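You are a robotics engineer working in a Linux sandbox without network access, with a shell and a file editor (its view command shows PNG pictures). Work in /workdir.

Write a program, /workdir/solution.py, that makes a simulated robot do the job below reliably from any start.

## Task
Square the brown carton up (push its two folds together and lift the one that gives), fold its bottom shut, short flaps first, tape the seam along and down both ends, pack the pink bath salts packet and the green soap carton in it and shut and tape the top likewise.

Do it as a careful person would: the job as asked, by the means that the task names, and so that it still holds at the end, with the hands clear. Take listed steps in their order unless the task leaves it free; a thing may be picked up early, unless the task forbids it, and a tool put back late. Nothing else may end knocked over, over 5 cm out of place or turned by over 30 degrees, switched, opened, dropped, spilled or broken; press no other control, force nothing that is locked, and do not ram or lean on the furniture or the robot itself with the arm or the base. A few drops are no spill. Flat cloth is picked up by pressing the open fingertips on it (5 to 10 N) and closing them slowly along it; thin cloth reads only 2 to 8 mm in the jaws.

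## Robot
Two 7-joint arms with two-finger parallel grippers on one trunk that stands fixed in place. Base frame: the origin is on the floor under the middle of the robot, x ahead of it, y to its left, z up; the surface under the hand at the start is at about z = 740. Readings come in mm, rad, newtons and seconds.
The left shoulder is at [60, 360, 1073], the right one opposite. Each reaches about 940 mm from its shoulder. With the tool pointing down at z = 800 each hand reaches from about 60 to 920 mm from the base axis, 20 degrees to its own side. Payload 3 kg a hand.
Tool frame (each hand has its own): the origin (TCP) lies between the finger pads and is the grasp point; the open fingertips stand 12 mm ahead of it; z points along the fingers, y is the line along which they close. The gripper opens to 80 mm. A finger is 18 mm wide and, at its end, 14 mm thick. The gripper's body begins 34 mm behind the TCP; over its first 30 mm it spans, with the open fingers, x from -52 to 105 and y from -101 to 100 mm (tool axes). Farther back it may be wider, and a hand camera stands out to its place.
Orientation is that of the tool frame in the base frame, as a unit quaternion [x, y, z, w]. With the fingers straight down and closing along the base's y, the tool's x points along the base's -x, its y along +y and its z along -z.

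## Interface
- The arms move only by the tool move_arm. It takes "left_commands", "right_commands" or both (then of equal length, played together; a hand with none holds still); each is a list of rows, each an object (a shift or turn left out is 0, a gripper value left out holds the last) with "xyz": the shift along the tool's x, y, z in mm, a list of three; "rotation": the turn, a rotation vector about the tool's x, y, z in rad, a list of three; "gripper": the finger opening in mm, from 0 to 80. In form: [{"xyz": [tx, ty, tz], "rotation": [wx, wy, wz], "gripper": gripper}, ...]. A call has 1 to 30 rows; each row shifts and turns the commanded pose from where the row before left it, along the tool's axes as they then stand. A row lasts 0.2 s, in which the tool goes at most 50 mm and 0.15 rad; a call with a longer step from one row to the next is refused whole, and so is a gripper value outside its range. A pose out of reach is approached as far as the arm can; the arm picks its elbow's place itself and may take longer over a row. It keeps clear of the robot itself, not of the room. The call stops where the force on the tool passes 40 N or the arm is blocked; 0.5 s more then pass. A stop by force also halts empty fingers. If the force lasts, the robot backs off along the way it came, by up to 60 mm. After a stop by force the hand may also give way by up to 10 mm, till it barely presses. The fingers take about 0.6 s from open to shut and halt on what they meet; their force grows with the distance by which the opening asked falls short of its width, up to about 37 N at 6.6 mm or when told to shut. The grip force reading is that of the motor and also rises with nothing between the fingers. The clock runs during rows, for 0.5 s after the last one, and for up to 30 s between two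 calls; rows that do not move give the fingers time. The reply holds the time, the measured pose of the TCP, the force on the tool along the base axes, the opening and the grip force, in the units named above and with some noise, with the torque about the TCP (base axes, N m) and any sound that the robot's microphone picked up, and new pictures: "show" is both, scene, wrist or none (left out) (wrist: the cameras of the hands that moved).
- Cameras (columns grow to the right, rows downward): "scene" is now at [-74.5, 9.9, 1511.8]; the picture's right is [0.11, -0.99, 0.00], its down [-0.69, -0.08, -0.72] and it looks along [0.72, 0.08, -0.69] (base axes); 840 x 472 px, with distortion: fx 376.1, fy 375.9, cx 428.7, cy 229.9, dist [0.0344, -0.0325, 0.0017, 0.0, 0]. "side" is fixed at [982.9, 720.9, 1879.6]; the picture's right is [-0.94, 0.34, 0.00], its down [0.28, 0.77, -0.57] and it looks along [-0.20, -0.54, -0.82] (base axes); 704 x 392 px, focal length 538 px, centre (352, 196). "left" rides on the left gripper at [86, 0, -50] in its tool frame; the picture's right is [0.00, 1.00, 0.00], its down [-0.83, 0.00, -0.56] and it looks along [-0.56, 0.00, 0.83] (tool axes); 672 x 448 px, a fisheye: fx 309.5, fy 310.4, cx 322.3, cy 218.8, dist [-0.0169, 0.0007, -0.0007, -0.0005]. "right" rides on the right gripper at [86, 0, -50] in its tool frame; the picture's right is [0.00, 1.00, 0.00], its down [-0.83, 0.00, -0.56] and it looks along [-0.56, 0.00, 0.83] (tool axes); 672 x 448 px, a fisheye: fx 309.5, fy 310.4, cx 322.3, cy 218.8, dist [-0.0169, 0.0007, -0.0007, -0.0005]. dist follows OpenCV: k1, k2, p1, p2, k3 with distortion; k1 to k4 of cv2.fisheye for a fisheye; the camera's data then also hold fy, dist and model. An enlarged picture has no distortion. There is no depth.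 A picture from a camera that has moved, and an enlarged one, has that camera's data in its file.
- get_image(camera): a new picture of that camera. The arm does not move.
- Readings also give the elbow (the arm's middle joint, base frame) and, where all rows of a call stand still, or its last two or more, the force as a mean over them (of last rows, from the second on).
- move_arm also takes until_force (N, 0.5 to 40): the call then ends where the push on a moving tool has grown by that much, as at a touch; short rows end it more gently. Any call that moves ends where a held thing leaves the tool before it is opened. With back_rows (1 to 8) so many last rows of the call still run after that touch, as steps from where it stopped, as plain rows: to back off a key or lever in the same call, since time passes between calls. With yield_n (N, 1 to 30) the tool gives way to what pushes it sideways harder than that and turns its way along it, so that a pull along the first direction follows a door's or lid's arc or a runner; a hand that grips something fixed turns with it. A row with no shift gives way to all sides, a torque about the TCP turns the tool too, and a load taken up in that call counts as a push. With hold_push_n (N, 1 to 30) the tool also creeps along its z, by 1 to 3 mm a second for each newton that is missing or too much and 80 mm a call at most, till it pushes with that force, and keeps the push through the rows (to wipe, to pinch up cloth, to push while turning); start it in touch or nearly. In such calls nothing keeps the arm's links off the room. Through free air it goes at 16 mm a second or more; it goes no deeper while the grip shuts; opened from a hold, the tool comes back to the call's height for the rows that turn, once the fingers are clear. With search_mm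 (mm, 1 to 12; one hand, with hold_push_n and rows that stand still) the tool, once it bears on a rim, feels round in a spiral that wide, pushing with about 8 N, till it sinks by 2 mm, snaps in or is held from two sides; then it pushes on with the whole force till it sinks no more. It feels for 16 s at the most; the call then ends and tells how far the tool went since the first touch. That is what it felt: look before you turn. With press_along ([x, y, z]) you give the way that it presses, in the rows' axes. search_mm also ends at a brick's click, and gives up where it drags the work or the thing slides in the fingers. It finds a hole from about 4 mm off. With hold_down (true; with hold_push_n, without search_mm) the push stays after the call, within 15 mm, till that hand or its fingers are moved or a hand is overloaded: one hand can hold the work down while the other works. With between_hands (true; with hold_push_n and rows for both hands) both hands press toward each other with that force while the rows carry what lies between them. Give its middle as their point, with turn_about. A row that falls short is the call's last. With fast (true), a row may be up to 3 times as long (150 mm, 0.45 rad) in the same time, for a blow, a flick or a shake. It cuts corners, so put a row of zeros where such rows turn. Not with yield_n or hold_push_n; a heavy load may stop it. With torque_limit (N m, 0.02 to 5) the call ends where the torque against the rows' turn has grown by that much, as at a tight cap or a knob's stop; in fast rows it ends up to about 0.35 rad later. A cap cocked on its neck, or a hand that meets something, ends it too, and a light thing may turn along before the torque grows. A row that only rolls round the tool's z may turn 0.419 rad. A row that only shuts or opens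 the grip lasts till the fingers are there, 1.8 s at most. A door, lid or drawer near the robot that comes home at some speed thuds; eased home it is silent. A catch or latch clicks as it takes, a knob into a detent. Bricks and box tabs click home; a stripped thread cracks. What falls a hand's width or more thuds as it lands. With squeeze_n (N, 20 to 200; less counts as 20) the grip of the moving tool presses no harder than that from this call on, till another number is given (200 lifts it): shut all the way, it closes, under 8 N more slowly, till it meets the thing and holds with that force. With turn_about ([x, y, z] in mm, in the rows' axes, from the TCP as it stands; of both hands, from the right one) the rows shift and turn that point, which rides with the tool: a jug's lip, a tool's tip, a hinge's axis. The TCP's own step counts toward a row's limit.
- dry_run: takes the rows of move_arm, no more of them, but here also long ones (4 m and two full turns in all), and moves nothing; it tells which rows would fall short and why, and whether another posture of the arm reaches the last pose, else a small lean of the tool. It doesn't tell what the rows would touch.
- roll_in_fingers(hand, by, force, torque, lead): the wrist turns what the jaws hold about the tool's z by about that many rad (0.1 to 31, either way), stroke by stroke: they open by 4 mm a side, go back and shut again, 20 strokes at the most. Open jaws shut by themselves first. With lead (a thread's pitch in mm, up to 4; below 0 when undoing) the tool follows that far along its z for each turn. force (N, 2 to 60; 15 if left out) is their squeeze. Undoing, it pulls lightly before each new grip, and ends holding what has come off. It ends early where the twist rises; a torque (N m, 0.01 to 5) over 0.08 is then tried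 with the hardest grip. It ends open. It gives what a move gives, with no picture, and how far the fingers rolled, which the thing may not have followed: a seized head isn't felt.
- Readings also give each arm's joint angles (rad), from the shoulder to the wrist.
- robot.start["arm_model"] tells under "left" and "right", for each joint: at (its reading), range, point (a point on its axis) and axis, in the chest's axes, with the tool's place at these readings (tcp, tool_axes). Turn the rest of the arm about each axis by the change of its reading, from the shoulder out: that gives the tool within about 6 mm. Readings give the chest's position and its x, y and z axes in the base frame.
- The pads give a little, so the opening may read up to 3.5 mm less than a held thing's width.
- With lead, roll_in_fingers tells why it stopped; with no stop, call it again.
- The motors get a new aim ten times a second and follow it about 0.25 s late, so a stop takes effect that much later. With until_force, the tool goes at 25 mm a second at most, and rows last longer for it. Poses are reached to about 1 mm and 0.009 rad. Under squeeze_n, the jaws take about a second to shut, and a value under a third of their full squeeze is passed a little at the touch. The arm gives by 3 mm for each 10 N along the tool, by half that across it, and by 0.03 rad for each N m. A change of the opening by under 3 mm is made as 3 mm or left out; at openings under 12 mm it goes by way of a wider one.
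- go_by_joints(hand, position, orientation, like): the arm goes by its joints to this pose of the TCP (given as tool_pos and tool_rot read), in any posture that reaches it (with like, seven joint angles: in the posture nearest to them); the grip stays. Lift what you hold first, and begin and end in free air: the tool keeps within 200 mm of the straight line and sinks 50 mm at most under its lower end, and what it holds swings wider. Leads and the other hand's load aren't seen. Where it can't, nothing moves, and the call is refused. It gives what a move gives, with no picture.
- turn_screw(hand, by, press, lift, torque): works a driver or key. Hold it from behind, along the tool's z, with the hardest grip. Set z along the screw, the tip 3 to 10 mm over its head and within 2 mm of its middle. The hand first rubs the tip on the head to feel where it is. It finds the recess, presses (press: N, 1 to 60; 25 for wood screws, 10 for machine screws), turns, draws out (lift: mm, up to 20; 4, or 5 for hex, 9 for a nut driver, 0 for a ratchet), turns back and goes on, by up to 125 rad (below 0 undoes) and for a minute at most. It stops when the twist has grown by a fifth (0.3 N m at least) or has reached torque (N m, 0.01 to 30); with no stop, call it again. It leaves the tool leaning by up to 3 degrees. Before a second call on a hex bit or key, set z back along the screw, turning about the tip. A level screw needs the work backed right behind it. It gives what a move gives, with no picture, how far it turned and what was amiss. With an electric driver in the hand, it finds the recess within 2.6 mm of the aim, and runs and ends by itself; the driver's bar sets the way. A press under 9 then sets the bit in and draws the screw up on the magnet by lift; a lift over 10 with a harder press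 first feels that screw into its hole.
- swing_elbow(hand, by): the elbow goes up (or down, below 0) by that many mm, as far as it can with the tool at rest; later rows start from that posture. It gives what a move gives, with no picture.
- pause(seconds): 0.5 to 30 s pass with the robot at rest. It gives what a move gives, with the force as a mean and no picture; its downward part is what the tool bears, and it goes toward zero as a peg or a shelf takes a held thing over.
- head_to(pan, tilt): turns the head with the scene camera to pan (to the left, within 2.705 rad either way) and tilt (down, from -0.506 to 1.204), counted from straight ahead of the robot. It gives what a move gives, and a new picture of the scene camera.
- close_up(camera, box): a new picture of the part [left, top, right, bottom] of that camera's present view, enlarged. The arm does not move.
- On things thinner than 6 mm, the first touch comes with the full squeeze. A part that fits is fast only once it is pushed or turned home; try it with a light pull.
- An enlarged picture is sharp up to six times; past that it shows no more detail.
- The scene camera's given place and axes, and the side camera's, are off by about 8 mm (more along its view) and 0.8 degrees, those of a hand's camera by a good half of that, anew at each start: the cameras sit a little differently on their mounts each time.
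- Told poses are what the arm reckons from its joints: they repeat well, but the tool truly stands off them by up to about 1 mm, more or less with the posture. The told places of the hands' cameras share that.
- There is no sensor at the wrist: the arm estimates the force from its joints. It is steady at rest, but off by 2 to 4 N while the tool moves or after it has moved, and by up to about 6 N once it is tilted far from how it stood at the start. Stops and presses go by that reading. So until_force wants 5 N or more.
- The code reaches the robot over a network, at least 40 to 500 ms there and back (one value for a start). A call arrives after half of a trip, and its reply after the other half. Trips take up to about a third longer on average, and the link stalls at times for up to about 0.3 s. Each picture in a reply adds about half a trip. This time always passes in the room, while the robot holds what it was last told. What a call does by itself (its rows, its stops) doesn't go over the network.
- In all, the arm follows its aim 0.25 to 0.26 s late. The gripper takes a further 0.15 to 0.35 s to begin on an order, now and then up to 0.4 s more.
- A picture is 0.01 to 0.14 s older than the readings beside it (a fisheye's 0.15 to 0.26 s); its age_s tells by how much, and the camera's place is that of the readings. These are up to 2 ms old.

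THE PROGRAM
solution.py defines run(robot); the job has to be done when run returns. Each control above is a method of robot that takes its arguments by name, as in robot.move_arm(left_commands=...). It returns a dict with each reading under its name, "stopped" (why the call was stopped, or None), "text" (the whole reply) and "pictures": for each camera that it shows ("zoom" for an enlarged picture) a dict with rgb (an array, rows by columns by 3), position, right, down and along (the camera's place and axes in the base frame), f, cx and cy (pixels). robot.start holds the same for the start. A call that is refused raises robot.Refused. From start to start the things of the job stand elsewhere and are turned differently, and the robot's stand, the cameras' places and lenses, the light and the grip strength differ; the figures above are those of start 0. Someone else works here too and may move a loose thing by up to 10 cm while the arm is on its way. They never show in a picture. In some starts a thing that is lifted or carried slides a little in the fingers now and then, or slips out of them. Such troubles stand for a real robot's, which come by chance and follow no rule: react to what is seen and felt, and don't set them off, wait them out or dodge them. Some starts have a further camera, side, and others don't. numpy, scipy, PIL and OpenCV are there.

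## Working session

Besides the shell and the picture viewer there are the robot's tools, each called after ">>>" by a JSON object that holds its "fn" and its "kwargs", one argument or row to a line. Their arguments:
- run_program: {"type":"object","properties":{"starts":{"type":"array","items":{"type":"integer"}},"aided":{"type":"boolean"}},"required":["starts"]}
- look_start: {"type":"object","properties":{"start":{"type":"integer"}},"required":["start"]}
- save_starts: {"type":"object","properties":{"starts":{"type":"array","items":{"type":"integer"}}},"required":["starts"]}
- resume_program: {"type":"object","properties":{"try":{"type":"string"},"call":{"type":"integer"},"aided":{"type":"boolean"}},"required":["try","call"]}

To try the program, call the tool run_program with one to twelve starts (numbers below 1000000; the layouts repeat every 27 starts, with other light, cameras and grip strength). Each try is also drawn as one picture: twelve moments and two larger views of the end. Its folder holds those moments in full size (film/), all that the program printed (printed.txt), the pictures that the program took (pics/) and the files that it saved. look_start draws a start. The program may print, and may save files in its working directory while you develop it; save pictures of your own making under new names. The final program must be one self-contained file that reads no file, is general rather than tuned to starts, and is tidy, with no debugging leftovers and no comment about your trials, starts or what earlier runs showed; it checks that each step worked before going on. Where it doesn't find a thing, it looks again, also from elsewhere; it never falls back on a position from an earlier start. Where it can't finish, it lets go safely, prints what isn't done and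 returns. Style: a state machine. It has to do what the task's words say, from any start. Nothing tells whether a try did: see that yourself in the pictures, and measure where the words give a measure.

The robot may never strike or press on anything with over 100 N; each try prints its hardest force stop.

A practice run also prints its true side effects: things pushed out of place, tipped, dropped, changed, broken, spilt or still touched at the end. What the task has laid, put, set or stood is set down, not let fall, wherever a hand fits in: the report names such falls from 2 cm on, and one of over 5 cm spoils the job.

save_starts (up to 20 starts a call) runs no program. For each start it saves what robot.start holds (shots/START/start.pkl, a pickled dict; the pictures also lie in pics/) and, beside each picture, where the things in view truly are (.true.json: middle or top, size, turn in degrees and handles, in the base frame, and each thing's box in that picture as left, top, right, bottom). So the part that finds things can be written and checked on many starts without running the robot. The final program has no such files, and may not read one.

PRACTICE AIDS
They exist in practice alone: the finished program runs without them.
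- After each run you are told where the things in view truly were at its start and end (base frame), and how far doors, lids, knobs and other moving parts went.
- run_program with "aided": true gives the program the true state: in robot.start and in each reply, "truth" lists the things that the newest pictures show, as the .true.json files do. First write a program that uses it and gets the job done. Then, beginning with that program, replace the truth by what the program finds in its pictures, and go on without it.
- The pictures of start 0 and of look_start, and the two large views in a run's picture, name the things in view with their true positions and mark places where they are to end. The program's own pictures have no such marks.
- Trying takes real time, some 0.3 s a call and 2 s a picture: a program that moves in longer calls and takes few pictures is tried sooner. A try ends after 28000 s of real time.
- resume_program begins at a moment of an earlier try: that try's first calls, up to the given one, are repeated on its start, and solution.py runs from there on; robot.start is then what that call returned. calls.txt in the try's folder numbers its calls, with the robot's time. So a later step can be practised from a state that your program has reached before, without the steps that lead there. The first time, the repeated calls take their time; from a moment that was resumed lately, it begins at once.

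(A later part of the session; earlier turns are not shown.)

```bash
cd /workdir/dev; cat p3_sight.py
```

```text
class Sight:
    """Finds things with the head camera, which is first put right by looking at the hands."""

    PAN = -0.12
    # Black parts of a hand, in the tool's frame: its camera's housing and a finger pad at full opening.
    HOUSING = block(*[(-11.65, 11.65)] * 3) @ rot(Y, -34).T + vec(93.0, 0, -65.9)
    PAD = rounded((-9.2, 9.2), (40.5, 50.0), (-5.3, 11.3), 1.5)

    def __init__(self, arms):
        self.arms = arms
        self.pan = self.head = self.white = None
        self.error = np.zeros(6)                            # of the head camera's mount
        self.backdrop = np.zeros(PLAN_CELLS, np.float32)    # a plan of what misleads
        self.seen = {}                                      # each thing as it was last seen

    # ---- taking pictures

    def turn_head(self, pan):
        if pan != self.pan:
            self.pan, self.head = pan, self.arms.call('head_to', pan=pan, tilt=0.8)['pictures']['scene']
        if self.white is None:
            spots = block(np.arange(600, 820, 10), np.arange(-500, 300, 10), (TABLE,))
            columns, rows = View(self.head, 1).project([spots])[0].astype(int).T
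            self.white = table_white(self.head['rgb'][rows, columns])

    def close_up(self, camera, box):
        return self.arms.call('close_up', camera=camera, box=[int(v) for v in box])['pictures']['zoom']

    def view(self, parts, margin):
        """An enlarged picture from the head that holds these parts, with a margin in mm."""
        head, points = View(self.head, 1), np.vstack(parts)
        pixels = head.project([points])[0]
        margin = margin * self.head['f'] / np.linalg.norm(points.mean(axis=0) - self.head['position'])
        low, high = pixels.min(axis=0) - margin, pixels.max(axis=0) + margin
        half = np.maximum((high - low) / 2, (90, 50))
        half = np.maximum(half, half[::-1] * (1.2, 0.4))
        size = vec(head.width, head.height)
        middle = np.clip((low + high) / 2, 40, size - 40)
        view = View(self.close_up('scene', np.clip([middle - half, middle + half], 0, size).ravel()), self.white, self.error)
        view.clutter = cv2.warpPerspective(self.backdrop, view.plan_to_picture(), (view.width, view.height))
        return view

    def overview(self):
        return self.view([block((430, 1300), (-760, 560), (TABLE,))], 0)

    def hand_view(self, hand, pose, box):
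        """An enlarged picture from a parked hand, which goes to this pose for it."""
        self.arms.swing(FROM_ABOVE, **{hand: backed(pose, 60)}, opening=80)
        self.arms.go(**{hand: pose}, rest=3)
        picture = self.close_up(hand, box)
        self.arms.go(**{hand: backed(pose, 60)})
        self.arms.park(hand)
        return View(picture, table_white(picture['rgb'][::4, ::4].reshape(-1, 3)))

    # ---- getting to know the room

    def calibrate(self):
        """Shows the hands to the head camera, and fits how that sits on its mount."""
        shots = []
        for middle, apart in ((vec(560, -110, 850), 130), (vec(700, -110, 850), 70), (vec(640, -110, 950), 110)):
            self.arms.swing(FROM_SIDE, opening=80, rest=2, **{
                hand: (middle - inward * apart, pitched(inward, 20)) for hand, inward in zip(HANDS, (-Y, Y))})
            marks = [mark for pose in map(self.arms.pose, HANDS)
                     for mark in placed([self.HOUSING, self.PAD * (1, np.sign(pose[1][0, 1]), 1)], pose)]
            shots.append((self.view([block(*zip(middle - (0, 195, 0), middle + (0, 195, 130)))], 30), marks))
        self.arms.park()
        views = [view for view, _ in shots]
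        inks = [view.ink('black') for view in views]

        def drawn(error):
            return [view.project(marks, error) for view, marks in shots]

        reach = 110
        scores = sum(cv2.matchTemplate(np.pad(ink * 2 - 1, reach, constant_values=-1).astype(np.float32),
                                       draw(parts, ink.shape).astype(np.float32), cv2.TM_CCORR)
                     for ink, parts in zip(inks, drawn(np.zeros(6))))
        down, right = np.array(np.unravel_index(np.argmax(scores), scores.shape)) - reach
        turn = np.degrees(vec(down, -right, 0)) / np.mean([view.picture['f'] for view in views])
        error, match = fit(drawn, views, inks, (0, 0, 0, *turn), (8, 8, 8, 1, 1, 1), (24, 16, 12, 8, 5, 3, 3))
        if match < 0.6:
            raise Trouble('the hands were not recognised in the pictures')
        self.error = error

    def survey(self):
        """Finds the things of the job and the free part of the table."""
        self.turn_head(self.PAN)
        self.backdrop[:] = 0
        self.calibrate()
        wide = self.overview()
        near = wide.brightening([[(x, y, TABLE) for x in range(340, 660, 3)] for y in range(-250, 330, 10)])[0] + 20
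        left = wide.brightening([[(near + x, y, TABLE) for y in range(680, 300, -3)] for x in range(10, 250, 10)])[1]
        x, y = PLAN_CORNER[:, None, None] + 2 * np.indices(PLAN_CELLS)
        self.backdrop[(x < near - 30) | (y > left + 10)] = 1
        middle = near + 200, -100
        anywhere = {'carton': Carton(*middle, ACROSS), 'gun': Gun(*middle, 0),
                    **{name: Packet(*middle, 0, size) for name, size in PACKETS.items()}}
        for name, thing in anywhere.items():
            wide.ignore(self.find(name, thing, known=False).parts())
        strange = np.float32((wide.ink('carton') > 0.4) & (wide.clutter == 0))
        strange = cv2.warpPerspective(strange, np.linalg.inv(wide.plan_to_picture()), PLAN_CELLS)
        self.backdrop = np.maximum(self.backdrop, cv2.dilate(strange, np.ones((3, 3))))
        behind = (cv2.erode(strange, np.ones((3, 3))) > 0.5) & (x > near + 250) & (abs(y + 30) < 280)
        return Room(near, x[behind].min(initial=1100) - 45, left)

    # ---- finding things

    def find(self, name, thing, known=True):
        """Looks for a thing where it should be, then all over the table, then from elsewhere."""
        for view, guess in self.leads(name, thing, known):
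            found, match = self.match(name, view, guess)
            if match < (0.75 if name == 'carton' else 0.95):
                others = [self.match(name, view, lie) for lie in guess.lies() if lie != guess]
                found, match = max([(found, match), *others], key=lambda result: result[1] + 0.1 * (result[0] is found))
            if match > 0.5 and view.holds(found.parts()) and 350 < found.x < 1150 and abs(found.y) < 850:
                self.seen[name] = found
                return found
        raise Trouble(f'the {name} was not found')

    def leads(self, name, thing, known):
        """Pictures in which the thing may be, each with a guess at its place."""
        def plain(view):
            for other in {'carton', 'gun'} & set(self.seen) - {name}:
                view.ignore(self.seen[other].parts())
            return view

        def spotted(view):
            turns = range(-180, 180, 10) if name == 'gun' else range(-90, 90, 10)
            x, y, _ = view.ground(vec(view.width, view.height) / 2, TABLE)
            guesses = [replace(lie, x=x, y=y, yaw=thing.yaw + turn) for lie in (thing.lies() if known else [thing]) for turn in turns]
            return search(plain(view), view.ink(name), guesses, 900)

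        self.turn_head(self.PAN)
        if known:
            yield plain(self.view(thing.parts(), 50)), thing
        for pan in (self.PAN, self.PAN + 0.4, self.PAN - 0.4):
            self.turn_head(pan)
            guess = spotted(self.overview())
            yield plain(self.view(guess.parts(), 50)), guess
        for hand, y in (('left', 150), ('right', -400)):
            if self.arms.is_parked(hand):
                view = self.hand_view(hand, (vec(600, y, 1120), frame(-Z, -X)), (110, 40, 540, 360))
                yield view, spotted(view)

    @staticmethod
    def refine(view, ink, thing, **spreads):
        """Fits a thing's place, and further fields given with their uncertainty. Returns it and the match."""
        spreads = {'x': 10, 'y': 10, 'yaw': 6, **spreads}
        sizes = [np.size(getattr(thing, name)) for name in spreads]

        def built(numbers):
            values = np.split(numbers, np.cumsum(sizes)[:-1])
            return replace(thing, **{name: tuple(v) if len(v) > 1 else v[0] for name, v in zip(spreads, values)})

        numbers, match = fit(lambda n: [view.project(built(n).parts())], [view], [ink],
                             np.hstack([getattr(thing, name) for name in spreads]),
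                             np.repeat(list(spreads.values()), sizes))
        return built(numbers), match

    def match(self, name, view, guess):
        """The thing near the guess that fits the picture best, and the share of its outline that fits."""
        ink = view.ink(name)
        turns = {'carton': range(-24, 25, 6), 'gun': range(-180, 180, 8)}.get(name, range(-90, 90, 10))
        guesses = [replace(guess, yaw=guess.yaw + turn) for turn in turns]
        if name == 'carton' and guess.lie == 'lying':
            guesses = [replace(g, corner=corner) for g in guesses for corner in range(8, 105, 8)]
        thing = search(view, ink, guesses, 130)
        thing = search(view, ink, [replace(thing, yaw=thing.yaw + turn) for turn in (-3, 0, 3)], 15)
        if name != 'carton' or thing.lie == 'flat':
            return self.refine(view, ink, thing)
        if thing.lie == 'lying':
            return self.refine(view, ink, thing, corner=10)
        carton, _ = self.refine(view, ink, thing, corner=2, long=10, short=10)
        votes = view.votes(ink, 0.5)
        per_degree = (view.picture['f'] / 2000) ** 2 * 2
        for pair in ('long', 'short'):
            for i, likely in enumerate(getattr(guess, pair)):
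                def bent(angle):
                    return replace(carton, **{pair: tuple(angle if k == i else a for k, a in enumerate(getattr(carton, pair)))})

                carton = bent(max((likely, *range(-40, 91, 5)), key=lambda angle: (
                    (view.cover(bent(angle).parts(), 0.5) * votes).sum() - per_degree * abs(angle - likely))))
        return self.refine(view, ink, carton, corner=2, long=5, short=5)

    def glimpse(self, carton, hidden):
        """The carton, where it has shifted a little and these parts hide some of it."""
        view = self.view(carton.parts(), 30)
        view.ignore(hidden)
        found, match = self.refine(view, view.ink('carton'), carton)
        return found if match > 0.6 else carton

    def in_hand(self, hand, name, thing, hold, spread):
        """A held thing's pose in the tool's frame. It may have slid along the pads and tilted between them."""
        place, axes = pose = self.arms.pose(hand)

        def slid(numbers):
            tilt = rot(Y, numbers[2])
            return tilt @ hold[0] + vec(numbers[0], 0, numbers[1]), tilt @ hold[1]

        def parts(numbers):
            return placed(placed(thing.shape, slid(numbers)), pose)

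        view = self.view(parts((0, 0, 0)), 50)
        view.ignore(placed(hand_parts(self.arms.opening(hand)), pose))
        ink = view.ink(name)
        results = [fit(lambda n: [view.project(parts(n))], [view], [ink], np.multiply(spread, start), spread)
                   for start in [(0, 0, 0), *np.eye(3) * 2, *np.eye(3) * -2]]
        numbers, match = max(results, key=lambda result: result[1] + 0.1 * (result is results[0]))
        if match < 0.4:
            raise Trouble(f'the {name} is not seen in the hand as it should be')
        return slid(numbers)

    # ---- checking the work

    def lies_inside(self, name, carton):
        """Whether a packet's colour shows through the carton's open top."""
        mouth = [placed([block((-END, END), (-SIDE, SIDE), (0,))], (carton.at(z=carton.crease), rot(Z, carton.yaw)))[0]]
        view = self.view(carton.parts(), 30)
        scale = view.picture['f'] / np.linalg.norm(carton.at() - view.camera()[0])
        return (view.ink(name) * view.cover(mouth)).sum() / scale ** 2 > 400

    @staticmethod
    def tape_length(view, start, way, sideways, length):
        """How far tape runs, unbroken, on both sides of a line: it differs from the board beside it."""
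        runs = np.arange(4, length, 2)
        colours = {aside: np.log(sample(view.colour, view.project([start + np.outer(runs, way) + sideways * aside])[0][None])[0] + 0.03)
                   for aside in (-45, -9, 9, 45)}
        changes = [(colours[aside] - (colours[-45] + colours[45]) / 2).T for aside in (-9, 9)]
        bare = [(r - g) / 0.05 + np.maximum(b, 0) / 0.3 < 1 for r, g, b in changes]
        broken = np.convolve(bare[0] | bare[1], np.ones(4), 'valid') == 4
        return float(runs[np.argmax(broken)] if broken.any() else length)

    def tape(self, box):
        """The length of the tape down the near end, along the seam, and down the far end."""
        head = self.view(box.parts(), 30)
        hand = self.hand_view('right', (box.at(END + 5, z=box.lid + 69), pitched(box.along, 75)), (170, 140, 480, 360))
        near, far = box.at(-END, z=box.lid), box.at(END, z=box.lid)
        return (self.tape_length(head, near, -Z, box.across, 90),
                self.tape_length(head, near, box.along, box.across, 2 * END - 4),
                self.tape_length(hand, far, -Z, box.across, 90))
```

```bash
cd /workdir/dev; cat p1_base.py
```

```text
"""Square a flat carton up, tape its bottom, pack two packets in it and tape its top.

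Lengths are in mm and angles in degrees unless said otherwise; places are in the base frame.
"""
from collections import Counter
from dataclasses import dataclass, replace

import cv2
import numpy as np
from scipy.spatial.transform import Rotation

# ---------------------------------------------------------------- measures

TABLE = 740.0
BOARD = 3.5                         # thickness of the cardboard
LENGTH, WIDTH, HEIGHT = 210.0, 150.0, 101.0     # the carton, inside its creases
FLAP = 76.2                         # from its crease to its edge
END = LENGTH / 2 + BOARD            # middle of the carton to the outside of an end wall
SIDE = WIDTH / 2 + BOARD            # ... and of a long wall
PACKETS = {'pink': (105.0, 52.0, 42.0), 'green': (90.0, 54.0, 32.0)}

# The tape gun's frame: x to its nose, z up while it lies on its side plate.
GUN_MIDDLE = 29.0                   # height of that frame's origin over the table
GUN_GRASP = np.array([-40.0, -16.5, -3.0])
GUN_ROLLER = np.array([141.0, -51.0, 0.0])
ROLLER_RADIUS = 12.0
BLADE = np.array([-11.0, 25.0])     # from the roller's axis

X, Y, Z = np.eye(3)
HANDS = ('left', 'right')
FINGERTIP = 12.0                    # ahead of the tool's origin

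# Headings of the carton's seam: across the robot for the short flaps and for packing,
# nearly straight ahead for the long flaps and for taping.
ACROSS, AHEAD = -90.0, -20.0

# Arm postures without the last joint: hand from above, and hand from the side.
FROM_ABOVE = {'left': (0.3, 0.2, 0.0, 2.0, 0.0, 1.0), 'right': (0.2, 0.3, 0.0, 1.9, 0.0, 0.9)}
FROM_SIDE = {'left': (0.1, 0.9, 0.3, 1.7, 1.8, 1.2), 'right': (-0.2, 0.8, 0.0, 1.9, 1.4, 1.7)}
AT_REST = {'left': (0.2, -0.6, 0.0, 2.6, 0.0, 1.1), 'right': (-0.5, -0.5, 0.0, 2.5, 0.0, 1.1)}
PARKED = {'left': np.array([400.0, 430.0, 1100.0]), 'right': np.array([400.0, -560.0, 1100.0])}


class Trouble(Exception):
    """A step did not go as it should."""


class Slip(Trouble):
    """What a hand held has left it."""


# ---------------------------------------------------------------- geometry

def vec(*values):
    return np.array(values, float)


def unit(v):
    return v / np.linalg.norm(v)


def cos(degrees):
    return np.cos(np.radians(degrees))


def sin(degrees):
    return np.sin(np.radians(degrees))


def heading(degrees):
    return vec(cos(degrees), sin(degrees), 0)


def bearing(v):
    return np.degrees(np.arctan2(v[1], v[0]))


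def wrap(degrees, period=360):
    return (degrees + period / 2) % period - period / 2


def rot(axis, degrees):
    return Rotation.from_rotvec(unit(axis) * np.radians(degrees)).as_matrix()


def frame(z, x):
    """Tool axes with the fingers along z and the camera toward x."""
    z = unit(z)
    x = unit(x - z * (x @ z))
    return np.column_stack([x, np.cross(z, x), z])


def pitched(toward, pitch, camera_up=True):
    """Tool axes pointing in a level direction, dipped by pitch, the fingers side by side."""
    up = Z * cos(pitch) + toward * sin(pitch)
    return frame(toward * cos(pitch) - Z * sin(pitch), up if camera_up else -up)


def touching(point, axes, part):
    """The pose with these axes that puts a part of the tool at a point."""
    return point - axes @ part, axes


def shifted(pose, by):
    return pose[0] + by, pose[1]


def backed(pose, by):
    """The pose drawn back along the fingers."""
    return shifted(pose, -pose[1][:, 2] * by)


def within(pose, other):
    """The other pose in this one's frame."""
    return pose[1].T @ (other[0] - pose[0]), pose[1].T @ other[1]


def placed(parts, pose):
    return [part @ pose[1].T + pose[0] for part in parts]


# ---------------------------------------------------------------- arms

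class Kinematics:
    """One arm, from the joint axes that the robot tells."""

    def __init__(self, model, chest, chest_axes):
        self.zero = vec(*model['at'])
        self.low, self.high = np.array(model['range']).T
        self.points = np.array(model['point']) @ chest_axes + chest
        self.axes = np.array([unit(vec(*a)) for a in model['axis']]) @ chest_axes
        self.tcp = vec(*model['tcp']) @ chest_axes + chest
        self.tool = Rotation.from_matrix((np.array(model['tool_axes']) @ chest_axes).T).as_matrix()

    def forward(self, q):
        """The tool's place and axes, and each joint's place and axis."""
        turn, shift, points, axes = np.eye(3), np.zeros(3), [], []
        joints = Rotation.from_rotvec(self.axes * (q - self.zero)[:, None]).as_matrix()
        for joint, point, axis in zip(joints, self.points, self.axes):
            points.append(turn @ point + shift)
            axes.append(turn @ axis)
            shift = shift + turn @ (point - joint @ point)
            turn = turn @ joint
        return turn @ self.tcp + shift, turn @ self.tool, np.array(points), np.array(axes)

    def inverse(self, pose, q):
        """Joint angles near q that reach the pose, or None."""
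        for i in range(60):
            place, turn, points, axes = self.forward(q)
            error = np.r_[(pose[0] - place) / 300, Rotation.from_matrix(pose[1] @ turn.T).as_rotvec()]
            if np.linalg.norm(error) < 1e-3 and i >= 8:
                break
            jacobian = np.vstack([np.cross(axes, place - points).T / 300, axes.T])
            step = jacobian.T @ np.linalg.solve(jacobian @ jacobian.T + 1e-3 * np.eye(6), error)
            if i < 50:
                inward = 0.02 / (q - self.low + 0.05) ** 2 - 0.02 / (self.high - q + 0.05) ** 2
                step += (np.eye(7) - np.linalg.pinv(jacobian) @ jacobian) @ np.clip(inward, -0.2, 0.2)
            q = np.clip(q + step * min(1, 0.4 / np.abs(step).max()), self.low + 0.02, self.high - 0.02)
        return q if np.linalg.norm(error) < 5e-3 else None

    def solve(self, pose, posture):
        """Joint angles that reach the pose in about this posture, or None."""
        seeds = [vec(*posture, roll) for roll in np.linspace(self.low[6] + 0.2, self.high[6] - 0.2, 9)]
        seed = max(seeds, key=lambda q: np.trace(self.forward(q)[1].T @ pose[1]))
        return self.inverse(pose, seed)

    def margin(self, pose, posture):
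        """How far, in rad, the joints stay from their limits at this pose; below 0 if it is out of reach."""
        q = self.solve(pose, posture)
        return -1.0 if q is None else np.minimum(q - self.low, self.high - q).min()


class Arms:
    """Moves the hands through poses (place, axes) given in the base frame."""

    def __init__(self, robot):
        self.robot = robot
        self.readings = robot.start
        self.aims = {}      # the commanded poses, which differ from the measured ones under load
        self.held = dict.fromkeys(HANDS, 0)     # the width of what each hand has gripped
        chest, axes = vec(*robot.start['chest position']), np.array(robot.start['chest axes'], float)
        self.model = {h: Kinematics(robot.start['arm_model'][h], chest, axes) for h in HANDS}

    def call(self, control, **arguments):
        try:
            reply = getattr(self.robot, control)(**arguments)
        except self.robot.Refused as refusal:
            raise Trouble(f'{control} was refused: {refusal}')
        if 'left_tool_pos' in reply:
            self.readings = reply
        return reply

    def pose(self, hand):
        return (vec(*self.readings[hand + '_tool_pos']),
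                Rotation.from_quat(self.readings[hand + '_tool_rot']).as_matrix())

    def joints(self, hand):
        return vec(*self.readings[hand + '_joint angles'])

    def opening(self, hand):
        return self.readings[hand + '_opening']

    def margin(self, hand, pose):
        return self.model[hand].margin(pose, FROM_ABOVE[hand])

    def is_parked(self, hand):
        return np.linalg.norm(self.pose(hand)[0] - PARKED[hand]) < 10

    def go(self, step=40, turn=0.14, opening=None, rest=0, loaded=False, **options):
        """Moves left= and right= in step through a pose or a list of poses each.

        loaded: go on from the commanded pose, so that a push already made is kept.
        """
        ways = {h: options.pop(h) for h in HANDS if h in options}
        ways = {h: way if isinstance(way, list) else [way] for h, way in ways.items()}
        at = {h: self.aims[h] if loaded and h in self.aims else self.pose(h) for h in ways}
        rows = {h: [] for h in ways}
        for goals in zip(*ways.values()):
            legs = {h: (goal[0] - at[h][0], Rotation.from_matrix(at[h][1].T @ goal[1]).as_rotvec())
                    for h, goal in zip(ways, goals)}
            count = int(np.ceil(max(max(np.linalg.norm(shift) / step, np.linalg.norm(spin) / turn, 1e-6)
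                                    for shift, spin in legs.values())))
            for (h, (shift, spin)), goal in zip(legs.items(), goals):
                axes = at[h][1]
                for _ in range(count):
                    rows[h].append({'xyz': (axes.T @ shift / count).tolist(), 'rotation': (spin / count).tolist()})
                    axes = axes @ Rotation.from_rotvec(spin / count).as_matrix()
                at[h] = goal
        for h in ways:
            rows[h] += [{'xyz': [0, 0, 0]} for _ in range(rest)]
            if opening is not None:
                rows[h][0]['gripper'] = opening
        total = len(next(iter(rows.values())))
        for part in np.array_split(np.arange(total), int(np.ceil(total / 30))):
            reply = self.call('move_arm', **{h + '_commands': [rows[h][i] for i in part] for h in ways}, **options)
            if 'left the tool' in (reply['stopped'] or '') or any(self.opening(h) < 0.6 * self.held[h] for h in ways):
                self.aims, self.held = {}, dict.fromkeys(HANDS, 0)
                raise Slip('the held thing has slipped out of the fingers')
            if reply['stopped']:
                self.aims = {}
                raise Trouble('the arm was stopped: ' + reply['stopped'])
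        for h in ways:
            self.aims[h] = at[h]
            place, axes = self.pose(h)
            if (np.linalg.norm(place - at[h][0]) > 20
                    or Rotation.from_matrix(axes.T @ at[h][1]).magnitude() > 0.15):
                self.aims = {}
                raise Trouble(f'the {h} hand fell short of its aim')

    def follow(self, poses, **options):
        """Moves through a list of {hand: pose}."""
        self.go(**{h: [p[h] for p in poses] for h in poses[0]}, **options)

    def swing(self, posture, load=(), **options):
        """Moves left= and right= straight through free air, turning the way that the joints allow.

        load: parts, in the tool's frame, that are kept clear of the table on the way.
        """
        goals = {h: options.pop(h) for h in HANDS if h in options}
        ways = {}
        for h, goal in goals.items():
            model, start, place = self.model[h], self.joints(h), self.pose(h)[0]
            end = model.solve(goal, posture[h])
            if end is None:
                raise Trouble(f'the {h} hand cannot reach its aim')
            way = [(place + (goal[0] - place) * f, model.forward(start + (end - start) * f)[1]) for f in (0.2, 0.4, 0.6, 0.8)]
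            ways[h] = [shifted(pose, Z * max([0] + [TABLE + 50 - part[:, 2].min() for part in placed(load, pose)]))
                       for pose in way] + [goal]
        self.go(**ways, **options)

    def raise_hands(self, by, *hands):
        self.go(**{h: shifted(self.pose(h), Z * by) for h in hands})

    def lower(self, hand, pose, leeway):
        """Sets a held thing down at a pose, or up to leeway above it if it bears sooner."""
        try:
            self.go(**{hand: pose}, step=6, rest=1, until_force=10)
        except Trouble as trouble:
            if isinstance(trouble, Slip) or np.linalg.norm(self.pose(hand)[0] - pose[0]) > leeway:
                raise

    def grip(self, hand, opening, squeeze=200):
        self.call('move_arm', **{hand + '_commands': [{'gripper': opening}]}, squeeze_n=squeeze)
        self.held[hand] = self.opening(hand) if opening == 0 else 0
        return self.opening(hand)

    def park(self, *hands):
        """Takes hands that are in free air out of the head camera's way, with the elbows up."""
        goals = {h: (PARKED[h], frame(-Z, -X)) for h in hands or HANDS}
        away = {h: goal for h, goal in goals.items() if not self.is_parked(h)}
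        if away:
            self.swing(FROM_ABOVE, **away)
        for hand, (place, axes) in goals.items():
            posture = self.model[hand].solve((place, axes), AT_REST[hand])
            if np.abs(self.joints(hand) - posture).max() > 0.3:
                self.call('go_by_joints', hand=hand, position=place.tolist(),
                          orientation=Rotation.from_matrix(axes).as_quat().tolist(), like=posture.tolist())
                self.aims.pop(hand, None)
```

```bash
cd /workdir/dev; cat p2_things.py p3a_fit.py; cat vt.py dbg.py summ.py build.py
```

```text
# ---------------------------------------------------------------- the things of the job

def block(xs, ys, zs):
    return np.array([(x, y, z) for x in xs for y in ys for z in zs], float)


def cylinder(x, y, radius, zs):
    return np.array([(x + radius * cos(a), y + radius * sin(a), z) for a in range(0, 360, 15) for z in zs])


def rounded(xs, ys, zs, by):
    """A block with its edges taken off."""
    inner = [np.array(span) + (by, -by) for span in (xs, ys, zs)]
    return np.vstack([block(xs, *inner[1:]), block(inner[0], ys, inner[2]), block(*inner[:2], zs)])


def hand_parts(opening):
    """A hand's body, its camera and its fingers, in the tool's frame."""
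    return [block((-25, 31), (-101, 101), (-110, -34)), block((31, 113), (-13, 13), (-85, -47)),
            *(block((-9, 9), (side * opening / 2, side * (opening / 2 + 14)), (-34, FINGERTIP)) for side in (-1, 1))]


@dataclass(frozen=True)
class Thing:
    """Something on the table: its middle and the heading of its long axis."""
    x: float
    y: float
    yaw: float

    @property
    def along(self):
        return heading(self.yaw)

    @property
    def across(self):
        return heading(self.yaw + 90)

    def at(self, along=0.0, across=0.0, z=TABLE):
        return vec(self.x, self.y, z) + self.along * along + self.across * across

    def apart(self, other):
        return np.hypot(self.x - other.x, self.y - other.y)

    def is_at(self, spot, distance, angle):
        return self.apart(spot) < distance and abs(wrap(self.yaw - spot.yaw)) < angle

    def moved(self, to):
        return replace(self, x=to.x, y=to.y, yaw=to.yaw)


@dataclass(frozen=True)
class Carton(Thing):
    """lie: 'flat', 'lying' (opened, on a long wall), 'down' (bottom up) or 'up'.

    The flap angles are those of the upper flaps, inward from upright: the long ones on the
    side of -across and +across, the short ones at the end of -along and +along.
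    """
    lie: str = 'flat'
    corner: float = 90.0
    long: tuple = (0.0, 0.0)
    short: tuple = (0.0, 0.0)

    @property
    def crease(self):
        """Height of the upper edge of the walls."""
        return TABLE + HEIGHT + (FLAP if self.lie == 'down' else BOARD / 2)

    @property
    def lid(self):
        """Height of the upper flaps' outside when they are shut."""
        return self.crease + BOARD / 2

    def parts(self):
        """Its walls and flaps, each as the corners of a block."""
        corner = 2 if self.lie == 'flat' else self.corner
        if self.lie in ('flat', 'lying'):
            middle, axis = self.at(z=TABLE + BOARD + WIDTH / 2 * sin(corner)), -self.across
        else:
            middle, axis = self.at(z=self.crease - HEIGHT / 2), Z
        lengthways = self.along * LENGTH
        crossways = (self.along * cos(corner) + np.cross(axis, self.along) * sin(corner)) * WIDTH
        walls = [(-crossways, lengthways, 0), (crossways, lengthways, 0),
                 (-lengthways, crossways, BOARD), (lengthways, crossways, BOARD)]
        parts = []
        for (offset, span, sunk), angle in zip(walls, (*self.long, *self.short)):
            hinge, half, thick = unit(span), np.linalg.norm(span) / 2, (-BOARD / 2, BOARD / 2)
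            outward = unit(offset - hinge * (offset @ hinge))
            centre = middle + (offset + outward * BOARD) / 2
            parts.append(block((-half, half), (-HEIGHT / 2, HEIGHT / 2), thick) @ [hinge, axis, outward] + centre)
            for up, bent in ((axis, angle), (-axis, 90 if self.lie == 'up' else 0)):
                axes = [hinge, up * cos(bent) - outward * sin(bent), up * sin(bent) + outward * cos(bent)]
                parts.append(block((3 - half, half - 3), (0, FLAP), thick) @ axes + centre + up * (HEIGHT / 2 - sunk))
        return parts

    def lies(self):
        return ([Carton(self.x, self.y, self.yaw, lie) for lie in ('flat', 'lying')]
                + [replace(self, lie=lie, corner=90) for lie in ('down', 'up')])

    def bulk(self):
        """A block round it, with room for spread flaps."""
        if self.lie in ('flat', 'lying'):
            return Packet(self.x, self.y, self.yaw, (LENGTH + WIDTH, HEIGHT + 2 * FLAP, 8 if self.lie == 'flat' else WIDTH))
        return Packet(self.x, self.y, self.yaw, (2 * END + 2 * FLAP * sin(-min(*self.short, 0)),
                                                 2 * SIDE + 2 * FLAP * sin(-min(*self.long, 0)), self.crease + FLAP - TABLE))


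@dataclass(frozen=True)
class Packet(Thing):
    size: tuple = (0.0, 0.0, 0.0)       # along, across and up, as it lies

    @property
    def pose(self):
        return self.at(z=TABLE + self.size[2] / 2), rot(Z, self.yaw)

    @property
    def shape(self):
        return [block(*[(-side / 2, side / 2) for side in self.size])]

    def parts(self):
        return placed(self.shape, self.pose)

    def lies(self):
        short, middle, long = sorted(self.size)
        return [replace(self, size=size) for size in ((long, middle, short), (long, short, middle), (middle, short, long))]

    def distance(self, points):
        place, axes = self.pose
        return np.linalg.norm(np.maximum(np.abs((points - place) @ axes) - vec(*self.size) / 2, 0), axis=1).min()


@dataclass(frozen=True)
class Gun(Thing):
    plate_up: bool = False

    shape = [rounded((-153, -24), (-28, -7), (-15, 16), 2.7),       # handle
             cylinder(35, 10.5, 54.5, (-24.5, 24.5)),               # roll
             cylinder(*GUN_ROLLER[:2], ROLLER_RADIUS, (-24, 25))]

    @property
    def pose(self):
        side = -1 if self.plate_up else 1
        return self.at(z=TABLE + GUN_MIDDLE), np.column_stack([self.along, self.across * side, Z * side])

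    def parts(self):
        return placed(self.shape, self.pose)

    def lies(self):
        return [replace(self, plate_up=up) for up in (False, True)]


@dataclass(frozen=True)
class Room:
    """The free part of the table: x of its near edge and of what stands behind, y of its left end."""
    near: float
    far: float
    left: float


# ---------------------------------------------------------------- pictures

PLAN_CORNER, PLAN_CELLS = vec(300, -900), (900, 900)


def ramp(values, low, high):
    return np.clip((values - low) / (high - low), 0, 1)


def table_white(colours):
    order = np.argsort(colours[:, 2])
    return np.median(colours[order[len(order) * 6 // 10:len(order) * 9 // 10]], axis=0)


class View:
    """An enlarged picture, its colours taken against the table's white."""

    def __init__(self, picture, white, error=np.zeros(6)):
        self.picture, self.error = picture, error
        self.axes = Rotation.from_matrix([picture[k] for k in ('right', 'down', 'along')]).as_matrix()
        self.height, self.width = picture['rgb'].shape[:2]
        self.clutter = np.zeros((self.height, self.width), np.float32)     # where the backdrop misleads
        self.colour = cv2.GaussianBlur(picture['rgb'].astype(np.float32), (0, 0), 0.7) / np.float32(white)

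    def camera(self, error=None):
        """The camera's place and axes, put right by a shift and a turn in its own frame."""
        error = self.error if error is None else error
        turn = Rotation.from_rotvec(error[3:], degrees=True).as_matrix()
        return self.picture['position'] + error[:3] @ self.axes, turn.T @ self.axes

    def project(self, parts, error=None):
        place, axes = self.camera(error)
        centre = vec(self.picture['cx'], self.picture['cy']) - 0.5
        rays = [(np.asarray(part) - place) @ axes.T for part in parts]
        return [ray[..., :2] / ray[..., 2:] * self.picture['f'] + centre for ray in rays]

    def holds(self, parts):
        pixels = np.vstack(self.project(parts))
        return bool(np.all((pixels > 0) & (pixels < (self.width, self.height))))

    def ground(self, pixel, z):
        place, axes = self.camera()
        ray = vec(*(pixel + 0.5 - vec(self.picture['cx'], self.picture['cy'])), self.picture['f']) @ axes
        return place + ray * (z - place[2]) / ray[2]

    def plan_to_picture(self):
        """The homography from a plan of the table, in cells of 2 mm counted from PLAN_CORNER."""
        cells = np.float32([(300, 150), (600, 150), (300, 350), (600, 350)])
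        pixels = self.project([np.c_[PLAN_CORNER + 2 * cells[:, ::-1], [TABLE] * 4]])[0]
        return cv2.getPerspectiveTransform(cells, np.float32(pixels))

    def ignore(self, parts):
        self.clutter = np.maximum(self.clutter, cv2.dilate(self.cover(parts), np.ones((9, 9))))

    def brightening(self, lines):
        """The mean point at which these lines, run side by side, step from dark to bright."""
        blue = np.log(sample(self.colour[..., 2], self.project([np.array(lines)])[0]) + 0.03)
        steps = np.tanh((blue[:, 6:] - blue[:, :-6]) / 0.4).mean(axis=0)
        return np.mean(lines, axis=0)[3 + np.argmax(steps)]

    def votes(self, ink, scale):
        """For and against each pixel's being covered by the thing, at a smaller scale."""
        return cv2.resize(np.minimum(ink * 2 - 1, 1 - self.clutter), None, fx=scale, fy=scale, interpolation=cv2.INTER_AREA)

    def ink(self, kind):
        """For each pixel, from 0 to 1, how much it looks like this stuff."""
        r, g, b = np.log(np.moveaxis(self.colour, 2, 0) + 0.03)
        dark = ramp(self.colour.max(axis=2), 0.55, 0.3)
        if kind == 'black':
            return dark * ramp(r - b, 0.35, 0.2)
        if kind == 'gun':
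            return np.maximum(ramp(r - b, 0.3, 0.8), dark)
        if kind == 'carton':
            return np.maximum(ramp(r - b, 0.1, 0.42) * ramp(g - b, 0.0, 0.08) * ramp(r - g, -0.05, 0.03), dark)
        ink = {'pink': ramp(r - g, 0.06, 0.22) * ramp(g - b, 0.12, 0.04),
               'green': ramp(g - r, 0.04, 0.18) * ramp(g - b, 0.0, 0.08)}[kind]
        return cv2.morphologyEx(ink, cv2.MORPH_CLOSE, np.ones((7, 7)))      # over the white print

    def cover(self, parts, scale=1.0):
        return draw([p * scale for p in self.project(parts)], (round(self.height * scale), round(self.width * scale)))


def draw(parts, shape):
    mask = np.zeros(shape, np.uint8)
    for pixels in parts:
        cv2.fillConvexPoly(mask, cv2.convexHull(np.round(pixels * 8).astype(np.int32)), 1, shift=3)
    return mask


def sample(image, pixels):
    pixels = pixels.astype(np.float32)
    return cv2.remap(image.astype(np.float32), pixels[..., 0], pixels[..., 1], cv2.INTER_LINEAR,
                     borderMode=cv2.BORDER_REPLICATE)


class Outline:
    """Points on the outline of convex parts in a picture, and the edges of the ink near them."""

    def __init__(self, parts, ink, clutter, reach):
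        corners, ends, first = np.vstack(parts), [], 0
        for pixels in parts:
            hull = first + cv2.convexHull(pixels.astype(np.float32), returnPoints=False)[:, 0]
            for a, b in zip(hull, np.roll(hull, -1)):
                count = int(np.linalg.norm(corners[b] - corners[a]) / 4 + 0.5)
                ends += [(a, b, (i + 0.5) / count) for i in range(count)]
            first += len(pixels)
        a, b, share = np.array(ends).T
        self.a, self.b, self.share = a.astype(int), b.astype(int), share[:, None]
        points, side = self.points(parts), corners[self.b] - corners[self.a]
        self.normals = side[:, ::-1] * (1, -1) / np.linalg.norm(side, axis=1)[:, None]
        beyond = points[:, None] + self.normals[:, None] * [[2.5], [5]]
        outside = sample(draw(parts, ink.shape) + clutter, beyond).max(axis=1) < 0.3
        self.seen = outside & np.all((points > 3) & (points < np.array(ink.shape[::-1]) - 4), axis=1)

        offsets = np.arange(-reach - 3, reach + 3.1, 0.5)
        profiles = sample(ink, points[:, None] + self.normals[:, None] * offsets[:, None])
        kernel = np.float32([[1, 2, 3, 4, 4, 3, 0, -3, -4, -4, -3, -2, -1]]) / 17
        steps = cv2.filter2D(profiles, -1, kernel, borderType=cv2.BORDER_REPLICATE)
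        best = 6 + np.argmax((steps * (1 - 0.4 * (offsets / reach) ** 2))[:, 6:-6], axis=1)
        before, peak, after = (steps[np.arange(len(best)), best + i] for i in (-1, 0, 1))
        self.found = offsets[best] + 0.5 * np.clip((after - before) / np.maximum(2 * (2 * peak - before - after), 1e-3), -1, 1)
        self.weights = ramp(peak, 0.15, 0.5) * self.seen
        self.edges = (points * self.normals).sum(axis=1) + self.found

    def points(self, parts):
        corners = np.vstack(parts)
        return corners[self.a] * (1 - self.share) + corners[self.b] * self.share

    def misses(self, parts):
        return (self.points(parts) * self.normals).sum(axis=1) - self.edges


def fit(drawn, views, inks, guess, spread, reaches=(16, 12, 8, 5, 3, 3)):
    """Fits numbers so that the parts drawn from them, in each picture, match the ink's edges.

    Returns the numbers, and the share of the outlines that then lies on an edge.
    """
    guess, spread = vec(*guess), vec(*spread)
    numbers = guess.copy()
    for reach in reaches:
        outlines = [Outline(parts, ink, view.clutter, reach) for parts, view, ink in zip(drawn(numbers), views, inks)]

        def misses(trial):
            return np.concatenate([o.misses(parts) for o, parts in zip(outlines, drawn(trial))])

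        miss, weights = misses(numbers), np.concatenate([o.weights for o in outlines])
        slopes = np.column_stack([(misses(numbers + step) - miss) / 0.01 for step in np.diag(spread) * 0.01])
        change, prior = np.zeros(len(guess)), (numbers - guess) / spread
        for scale in (reach, reach / 2, reach / 3, reach / 3):
            pull = slopes.T * weights / (1 + ((miss + slopes @ change) / scale) ** 2) ** 2 / 10
            change = -np.linalg.solve(pull @ slopes + np.eye(len(guess)), pull @ miss + prior)
        numbers += change * spread
    hits = (abs(miss + slopes @ change) < 2.5) & (weights > 0.3)
    return numbers, hits.sum() / max(1, sum(o.seen.sum() for o in outlines))


def search(view, ink, candidates, radius):
    """Slides each candidate's outline over the ink. Returns the one that covers it best, in its place."""
    scale = min(1.0, 220 / view.width)
    votes = view.votes(ink, scale)
    rows, columns = np.indices(votes.shape)
    best = []
    for thing in candidates:
        parts = thing.parts()
        middle = thing.at(z=np.vstack(parts)[:, 2].mean())
        anchor = view.project([middle])[0] * scale
        pixels = [p * scale - anchor for p in view.project(parts)]
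        half = int(np.abs(np.vstack(pixels)).max()) + 2
        mask = draw([p + half for p in pixels], (2 * half + 1, 2 * half + 1))
        scores = cv2.filter2D(votes, -1, mask.astype(np.float32), borderType=cv2.BORDER_CONSTANT)
        within = radius * scale * view.picture['f'] / np.linalg.norm(middle - view.camera()[0])
        scores[np.hypot(columns - anchor[0], rows - anchor[1]) > within] = -np.inf
        row, column = np.unravel_index(np.argmax(scores), scores.shape)
        x, y, _ = view.ground(vec(column, row) / scale, middle[2])
        best.append((scores[row, column], replace(thing, x=x, y=y)))
    return max(best, key=lambda b: b[0])[1]
# offline vision helpers
import pickle,glob,json,numpy as np,cv2,os,zlib
G={}
for f in ('p1_base.py','p2_things.py','p3a_fit.py','p3_sight.py'): exec(open('/workdir/dev/'+f).read(),G)
globals().update({k:v for k,v in G.items() if not k.startswith('__')})
np.set_printoptions(precision=2,suppress=True,linewidth=200)
ld=lambda v:G[v[1]](**v[2]) if isinstance(v,tuple) and len(v)==3 and isinstance(v[0],str) and v[0]=='@' else {k:ld(x) for k,x in v.items()} if isinstance(v,dict) else v
def load(f):
    d=pickle.load(open(f,'rb')); vs=[]
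    for p in d['views']:
        v=View(dict(p['pic'],rgb=cv2.imdecode(np.frombuffer(p['pic']['rgb'],np.uint8),1)),p['white'],p['error']); v.clutter=cv2.imdecode(np.frombuffer(p['clutter'],np.uint8),0).astype(np.float32)/255; vs.append(v)
    d.update(views=vs,file=f,args=[ld(a) for a in d['args']],res=ld(d['res']),true=ld(d['true'])); return d
def look(run,n): return load(glob.glob(f'/workdir/runs/{run}*/look_{n:03d}.pkl')[0])
def looks(run,ok=lambda d:True):
    for f in sorted(glob.glob(f'/workdir/runs/{run}*/look_*.pkl')):
        d=pickle.load(open(f,'rb')); d.update(file=f,n=int(f[-7:-4]),args=[ld(a) for a in d['args']],res=ld(d['res']),true=ld(d['true']))
        if ok(d): yield load(f)
def state(run,n): return ld(pickle.loads(zlib.decompress(open(glob.glob(f'/workdir/runs/{run}*/state_{n:03d}.pkl')[0],'rb').read())))
def pose(d,h): return vec(*d['readings'][h+'_tool_pos']),Rotation.from_quat(d['readings'][h+'_tool_rot']).as_matrix()
def bgr(v): return np.ascontiguousarray(v.picture['rgb'][...,::-1])
def overlay(view,parts,label='',ink=None):
    im=bgr(view) if ink is None else cv2.cvtColor((ink*255).astype(np.uint8),8)
    o=Outline(view.project(parts),np.zeros(im.shape[:2],np.float32),view.clutter,3)
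    for p in o.points(view.project(parts))[o.seen]: cv2.circle(im,tuple(int(round(v*8)) for v in p),4,(255,255,0),-1,cv2.LINE_AA,3)
    cv2.putText(im,label,(3,im.shape[0]-8),0,0.8,(0,0,255),2); return im
def sheet(ims,out,cols,w):
    ims=[cv2.resize(i,(w,int(i.shape[0]*w/i.shape[1])),interpolation=cv2.INTER_AREA) for i in ims]; rows=[]
    for i in range(0,len(ims),cols):
        r=ims[i:i+cols]; h=max(x.shape[0] for x in r); rows.append(np.hstack([np.pad(x,((0,h-x.shape[0]),(0,0),(0,0))) for x in r]+[np.zeros((h,w,3),np.uint8)]*(cols-len(r))))
    cv2.imwrite(out,np.vstack(rows))
def arm_models():
    S=pickle.load(open('/workdir/shots/0/start.pkl','rb')); return {h:Kinematics(S['arm_model'][h],np.array(S['chest position']),np.eye(3)) for h in HANDS}


# ---- dev hooks
import pickle,base64,time,zlib
np.set_printoptions(precision=1,suppress=True,linewidth=200)
TRUTH={}; N=[0,0]; ARMS=[None]; JOB=[None]; PICS=[]; LOG=open('log.txt','w'); VERBOSE=set(); STATE=['']; AIDED=[False]
def log(*a): print('  ',*a,file=LOG,flush=True)
def f0(v): return ','.join('%.0f'%x for x in v)
def fmt(c):
    s='%.0f,%.0f y%.1f'%(c.x,c.y,c.yaw)
    return s+(' %s c%.0f L%s S%s'%(c.lie,c.corner,f0(c.long),f0(c.short)) if isinstance(c,Carton) else ' '+f0(c.size) if isinstance(c,Packet) else ' PLATE UP'*c.plate_up)
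def true_carton(e):
    T={n[13:]:t for n,t in TRUTH.items() if n.startswith('brown carton')}
    new=lambda n:n in T and T[n]['n']==N[1]
    if not new(''): return None
    t=T['']; c=vec(*t['centre']); yaw=e.yaw+wrap(t['yaw']-e.yaw,180)
    corner=next((T[n]['now'] if n!='back wall' else 180-T[n]['now'] for n in('left wall','right wall','back wall') if new(n)),90)
    if e.lie=='flat': c=c+heading(t['yaw'])*75; return replace(e,x=c[0],y=c[1],yaw=t['yaw'])
    if e.lie=='lying': c=c+heading(t['yaw'])*75*cos(corner); return replace(e,x=c[0],y=c[1],yaw=yaw,corner=corner)
    o=next((n for n in('back wall','left wall','right wall','inside') if new(n)),None); w=heading(yaw+90)
    if o is None: return None
    w=w*np.sign((vec(*T[o].get('centre',T[o].get('top')))-c)@w)
    ex=heading(t['yaw']); c=c+w*76.75+ex*75*cos(corner); r=replace(e,x=c[0],y=c[1],yaw=yaw,corner=corner)
    L,S=[-99,-99],[-99,-99]
    for n in('front','back','left','right'):
        k=n+(' bottom flap' if e.lie=='down' else ' top flap')
        if new(k):
            d=vec(*T[k]['centre'])-r.at()
            if n in('front','back'): L[int(d@r.across>0)]=T[k]['now']
            else: S[int(d@r.along>0)]=T[k]['now']
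    return replace(r,long=tuple(L),short=tuple(S))
def note(r):
    if r.get('pictures') and 'zoom' not in r['pictures'] and r.get('truth'):
        N[1]+=1; AIDED[0]=True
        for t in r['truth']: TRUTH[t['name']]=dict(t,n=N[1])
_call=Arms.call
def call(self,control,**a):
    r=_call(self,control,**a); N[0]+=1; note(r)
    if control=='go_by_joints': log('rejoint',a['hand'])
    if control=='move_arm':
        F=lambda h:vec(*self.readings[h+'_force']); big=max(np.linalg.norm(F(h)) for h in HANDS)
        if STATE[0] in VERBOSE or big>22 or r['stopped']:
            line=['#%d'%N[0],*[f"{h[0].upper()}{f0(self.pose(h)[0])} F{f0(F(h))} o{self.opening(h):.0f}" for h in HANDS if h+'_commands' in a],(r['stopped'] or '')[:95]]
            if not(STATE[0] in VERBOSE and AIDED[0] and JOB[0].carton): log(*line)
        if STATE[0] in VERBOSE and AIDED[0] and JOB[0].carton:
            note(_call(self,'get_image',camera='scene')); N[0]+=1; t=TRUTH['brown carton']; b=JOB[0].carton; g=TRUTH.get('red tape gun'); ro=''
            if JOB[0].gun_hold: ro='roller %s'%JOB[0].roller_place()+' Fr '+f0(F('right')@rot(Z,b.yaw))
            log(*line,'| box',f0(t['centre']),t['yaw'],'' if t['n']==N[1] else 'old',ro)
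        for l in r['text'].split('\n'):
            if 'out of reach' in l or 'sound' in l.lower() or 'clear of' in l: log('#%d'%N[0],l[:170])
    return r
Arms.call=call
def pack_view(v): return dict(pic=dict(v.picture,rgb=cv2.imencode('.png',np.ascontiguousarray(v.picture['rgb']))[1].tobytes()),error=v.error,clutter=cv2.imencode('.png',(v.clutter*255).astype(np.uint8))[1].tobytes(),white=v.white)
_vi=View.__init__
def vi(s,picture,white,*a):
    _vi(s,picture,white,*a); s.white=white
    if not np.isscalar(white): PICS.append(s)
View.__init__=vi
ld=lambda v:globals()[v[1]](**v[2]) if isinstance(v,tuple) and len(v)==3 and isinstance(v[0],str) and v[0]=='@' else {k:ld(x) for k,x in v.items()} if isinstance(v,dict) else v
sv=lambda v:('@',type(v).__name__,vars(v)) if hasattr(v,'__dataclass_fields__') else {k:sv(x) for k,x in v.items()} if isinstance(v,dict) else v
def keep(kind,args,res,true=None):
    pickle.dump(dict(kind=kind,args=[sv(a) for a in args],res=sv(res),true=sv(true),views=[pack_view(v) for v in PICS],readings={k:v for k,v in ARMS[0].readings.items() if k not in('pictures','truth','text')}),open('look_%03d.pkl'%N[0],'wb')); PICS.clear()
Q=[]; _fit=fit
def fit(*a,**k):
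    r=_fit(*a,**k); Q.append(r[1]); return r
def hook(name):
    fn=getattr(Sight,name)
    def w(s,*a,**k):
        Q.clear(); r=None
        try:
            r=fn(s,*a,**k); return r
        finally:
            true=None; q='q%.2f'%max(Q) if Q else ''
            if r is None and name!='calibrate': log(name,'FAILED',str(a[:1])[:12],q)
            elif name in('find','glimpse'):
                nm=a[0] if name=='find' else 'carton'; d=''
                if AIDED[0] and name=='glimpse' or AIDED[0] and TRUE[0]:
                    s.arms.call('get_image',camera='scene')
                    t=next((t for n,t in TRUTH.items() if n.startswith({'gun':'red'}.get(nm,nm)) and t['n']==N[1]),None)
                    true=true_carton(r) if nm=='carton' else t and replace(r,x=t['centre'][0],y=t['centre'][1],yaw=t['yaw'])
                    if true: d='| d %.1f,%.1f,%.1f'%(r.x-true.x,r.y-true.y,wrap(r.yaw-true.yaw,180))+(' '+fmt(true).split(' ',3)[-1] if nm=='carton' and r.lie!='flat' else '')
                log('#%d'%N[0],name,nm,fmt(r),q,'views%d'%len(PICS) if len(PICS)>1 else '',d)
            elif name=='in_hand': log('#%d'%N[0],name,a[1],r[0]-a[3][0],np.degrees(Rotation.from_matrix(r[1]@a[3][1].T).as_rotvec()[1]).round(1),q)
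            elif name=='calibrate': log(name,s.error,q)
            else: log('#%d'%N[0],name,r)
            keep(name,a,r,true)
    setattr(Sight,name,w)
TRUE=[True]
for n_ in('find','glimpse','in_hand','calibrate','survey','lies_inside','tape'): hook(n_)
def snap(name,parts=None,margin=60):
    j=JOB[0]; v=j.sight.view(parts or j.carton.parts(),margin); cv2.imwrite('snap_%s.png'%name,np.ascontiguousarray(v.picture['rgb'][...,::-1])); PICS.clear()
def dev_run(robot,resume=None,stop=None):
    if resume:
        d=pickle.loads(zlib.decompress(base64.b64decode(resume))); robot.start.update({k:v for k,v in d['start'].items() if k not in robot.start})
    job=Job(robot); ARMS[0]=job.arms; JOB[0]=job; note(robot.start); state='survey'
    if resume:
        vars(job).update(ld(d['job'])); vars(job.sight).update(ld(d['sight'])); state={'tape':'tape_far_end'}.get(d['state'],d['state']); N[0]=d['n']
        job.arms.call('pause',seconds=0.5); job.sight.pan=None; job.sight.turn_head(Sight.PAN)
    def wrapstate(name):
        fn=getattr(job,name)
        def w():
            if name==stop: return None
            STATE[0]=name; print('%s #%d t%.0f'%(name,N[0],job.arms.readings['time']),file=LOG,flush=True)
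            open('state_%03d.pkl'%N[0],'wb').write(zlib.compress(pickle.dumps(dict(state=name,n=N[0],job=sv({k:v for k,v in vars(job).items() if k not in('arms','sight') and not callable(v)}),sight=sv({k:v for k,v in vars(job.sight).items() if k not in('arms','head')}),
                start={k:robot.start[k] for k in('arm_model','chest position','chest axes')}))))
            try: return fn()
            except Trouble as t:
                import traceback; print('TROUBLE',t,'#%d'%N[0],[f'{f.name}:{f.lineno}' for f in traceback.extract_tb(t.__traceback__)[1:4]],file=LOG,flush=True); raise
        setattr(job,name,w)
    for n in 'survey clear_space place_flat square stand_up fold_short fold_long take_gun tape_far_end tape_seam tape_near_end cut_tape return_gun turn_over open_long open_short pack check_tape tidy_up flip_gun recover'.split():
        if hasattr(job,n): wrapstate(n)
    job.run(state); print('END #%d t%.0f'%(N[0],job.arms.readings['time']),file=LOG,flush=True)
#!/usr/bin/env python3
import sys,glob,re
for d in sorted(glob.glob(f'/workdir/runs/{sys.argv[1]}_*')):
    L=open(d+'/log.txt').read().split('\n'); out=[]; st=''
    for i,l in enumerate(L):
        if l[:1].isalpha() and not l.startswith('TROUBLE'): st=l.split()[0]
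        if l.startswith('TROUBLE'): out.append('  '+st+': '+re.sub(r'\(the readings.*one|; the commanded.*one|the arm was stopped: |\'','',l[8:])[:150])
        elif re.match(r'   #\d+ [LR]\d',l): out.append('    '+st+' '+l.strip()[:70])
        elif (m:=re.search(r' q(0\.\d\d)',l)) and 'find' in l and float(m[1])<(0.68 if 'gun' in l else 0.7): out.append('    '+st+' '+l.strip()[:100])
        elif 'in_hand' in l and (m:=re.search(r'\[(.*)\] (\S+)',l)) and (max(abs(float(v)) for v in m[1].split())>6 or abs(float(m[2]))>3): out.append('    '+l.strip())
    print(d[14:],L[-2]); print(*out[:int(sys.argv[2]) if len(sys.argv)>2 else 12],sep='\n') if out else 0
#!/usr/bin/env python3
# build.py [dev|final] [v=state,state] [r=RUN:CALL] [stop=state] [x=extra.py]
import sys,base64,glob,py_compile
mode=sys.argv[1]; o=dict(a.split('=') for a in sys.argv[2:]); R=lambda f:open('/workdir/dev/'+f).read()
s=R('p1_base.py')+R('p2_things.py')+R('p3a_fit.py')+R('p3_sight.py')+R('p4_job.py')
if mode=='final': s+='\n\ndef run(robot):\n    Job(robot).run()\n'
else:
    s+=R('dbg.py')+(R(o['x']) if 'x' in o else ''); res=None
    if 'r' in o:
        run,c=o['r'].split(':'); res=base64.b64encode(open(glob.glob(f'/workdir/runs/{run}*/**/state_{int(c):03d}.pkl',recursive=True)[0],'rb').read()).decode()
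    s+=f"\nVERBOSE.update({o.get('v','').split(',')!r})\ndef run(robot): dev_run(robot,{res!r},{o.get('stop')!r})\n"
open('/workdir/solution.py','w').write(s); py_compile.compile('/workdir/solution.py',doraise=True)
```

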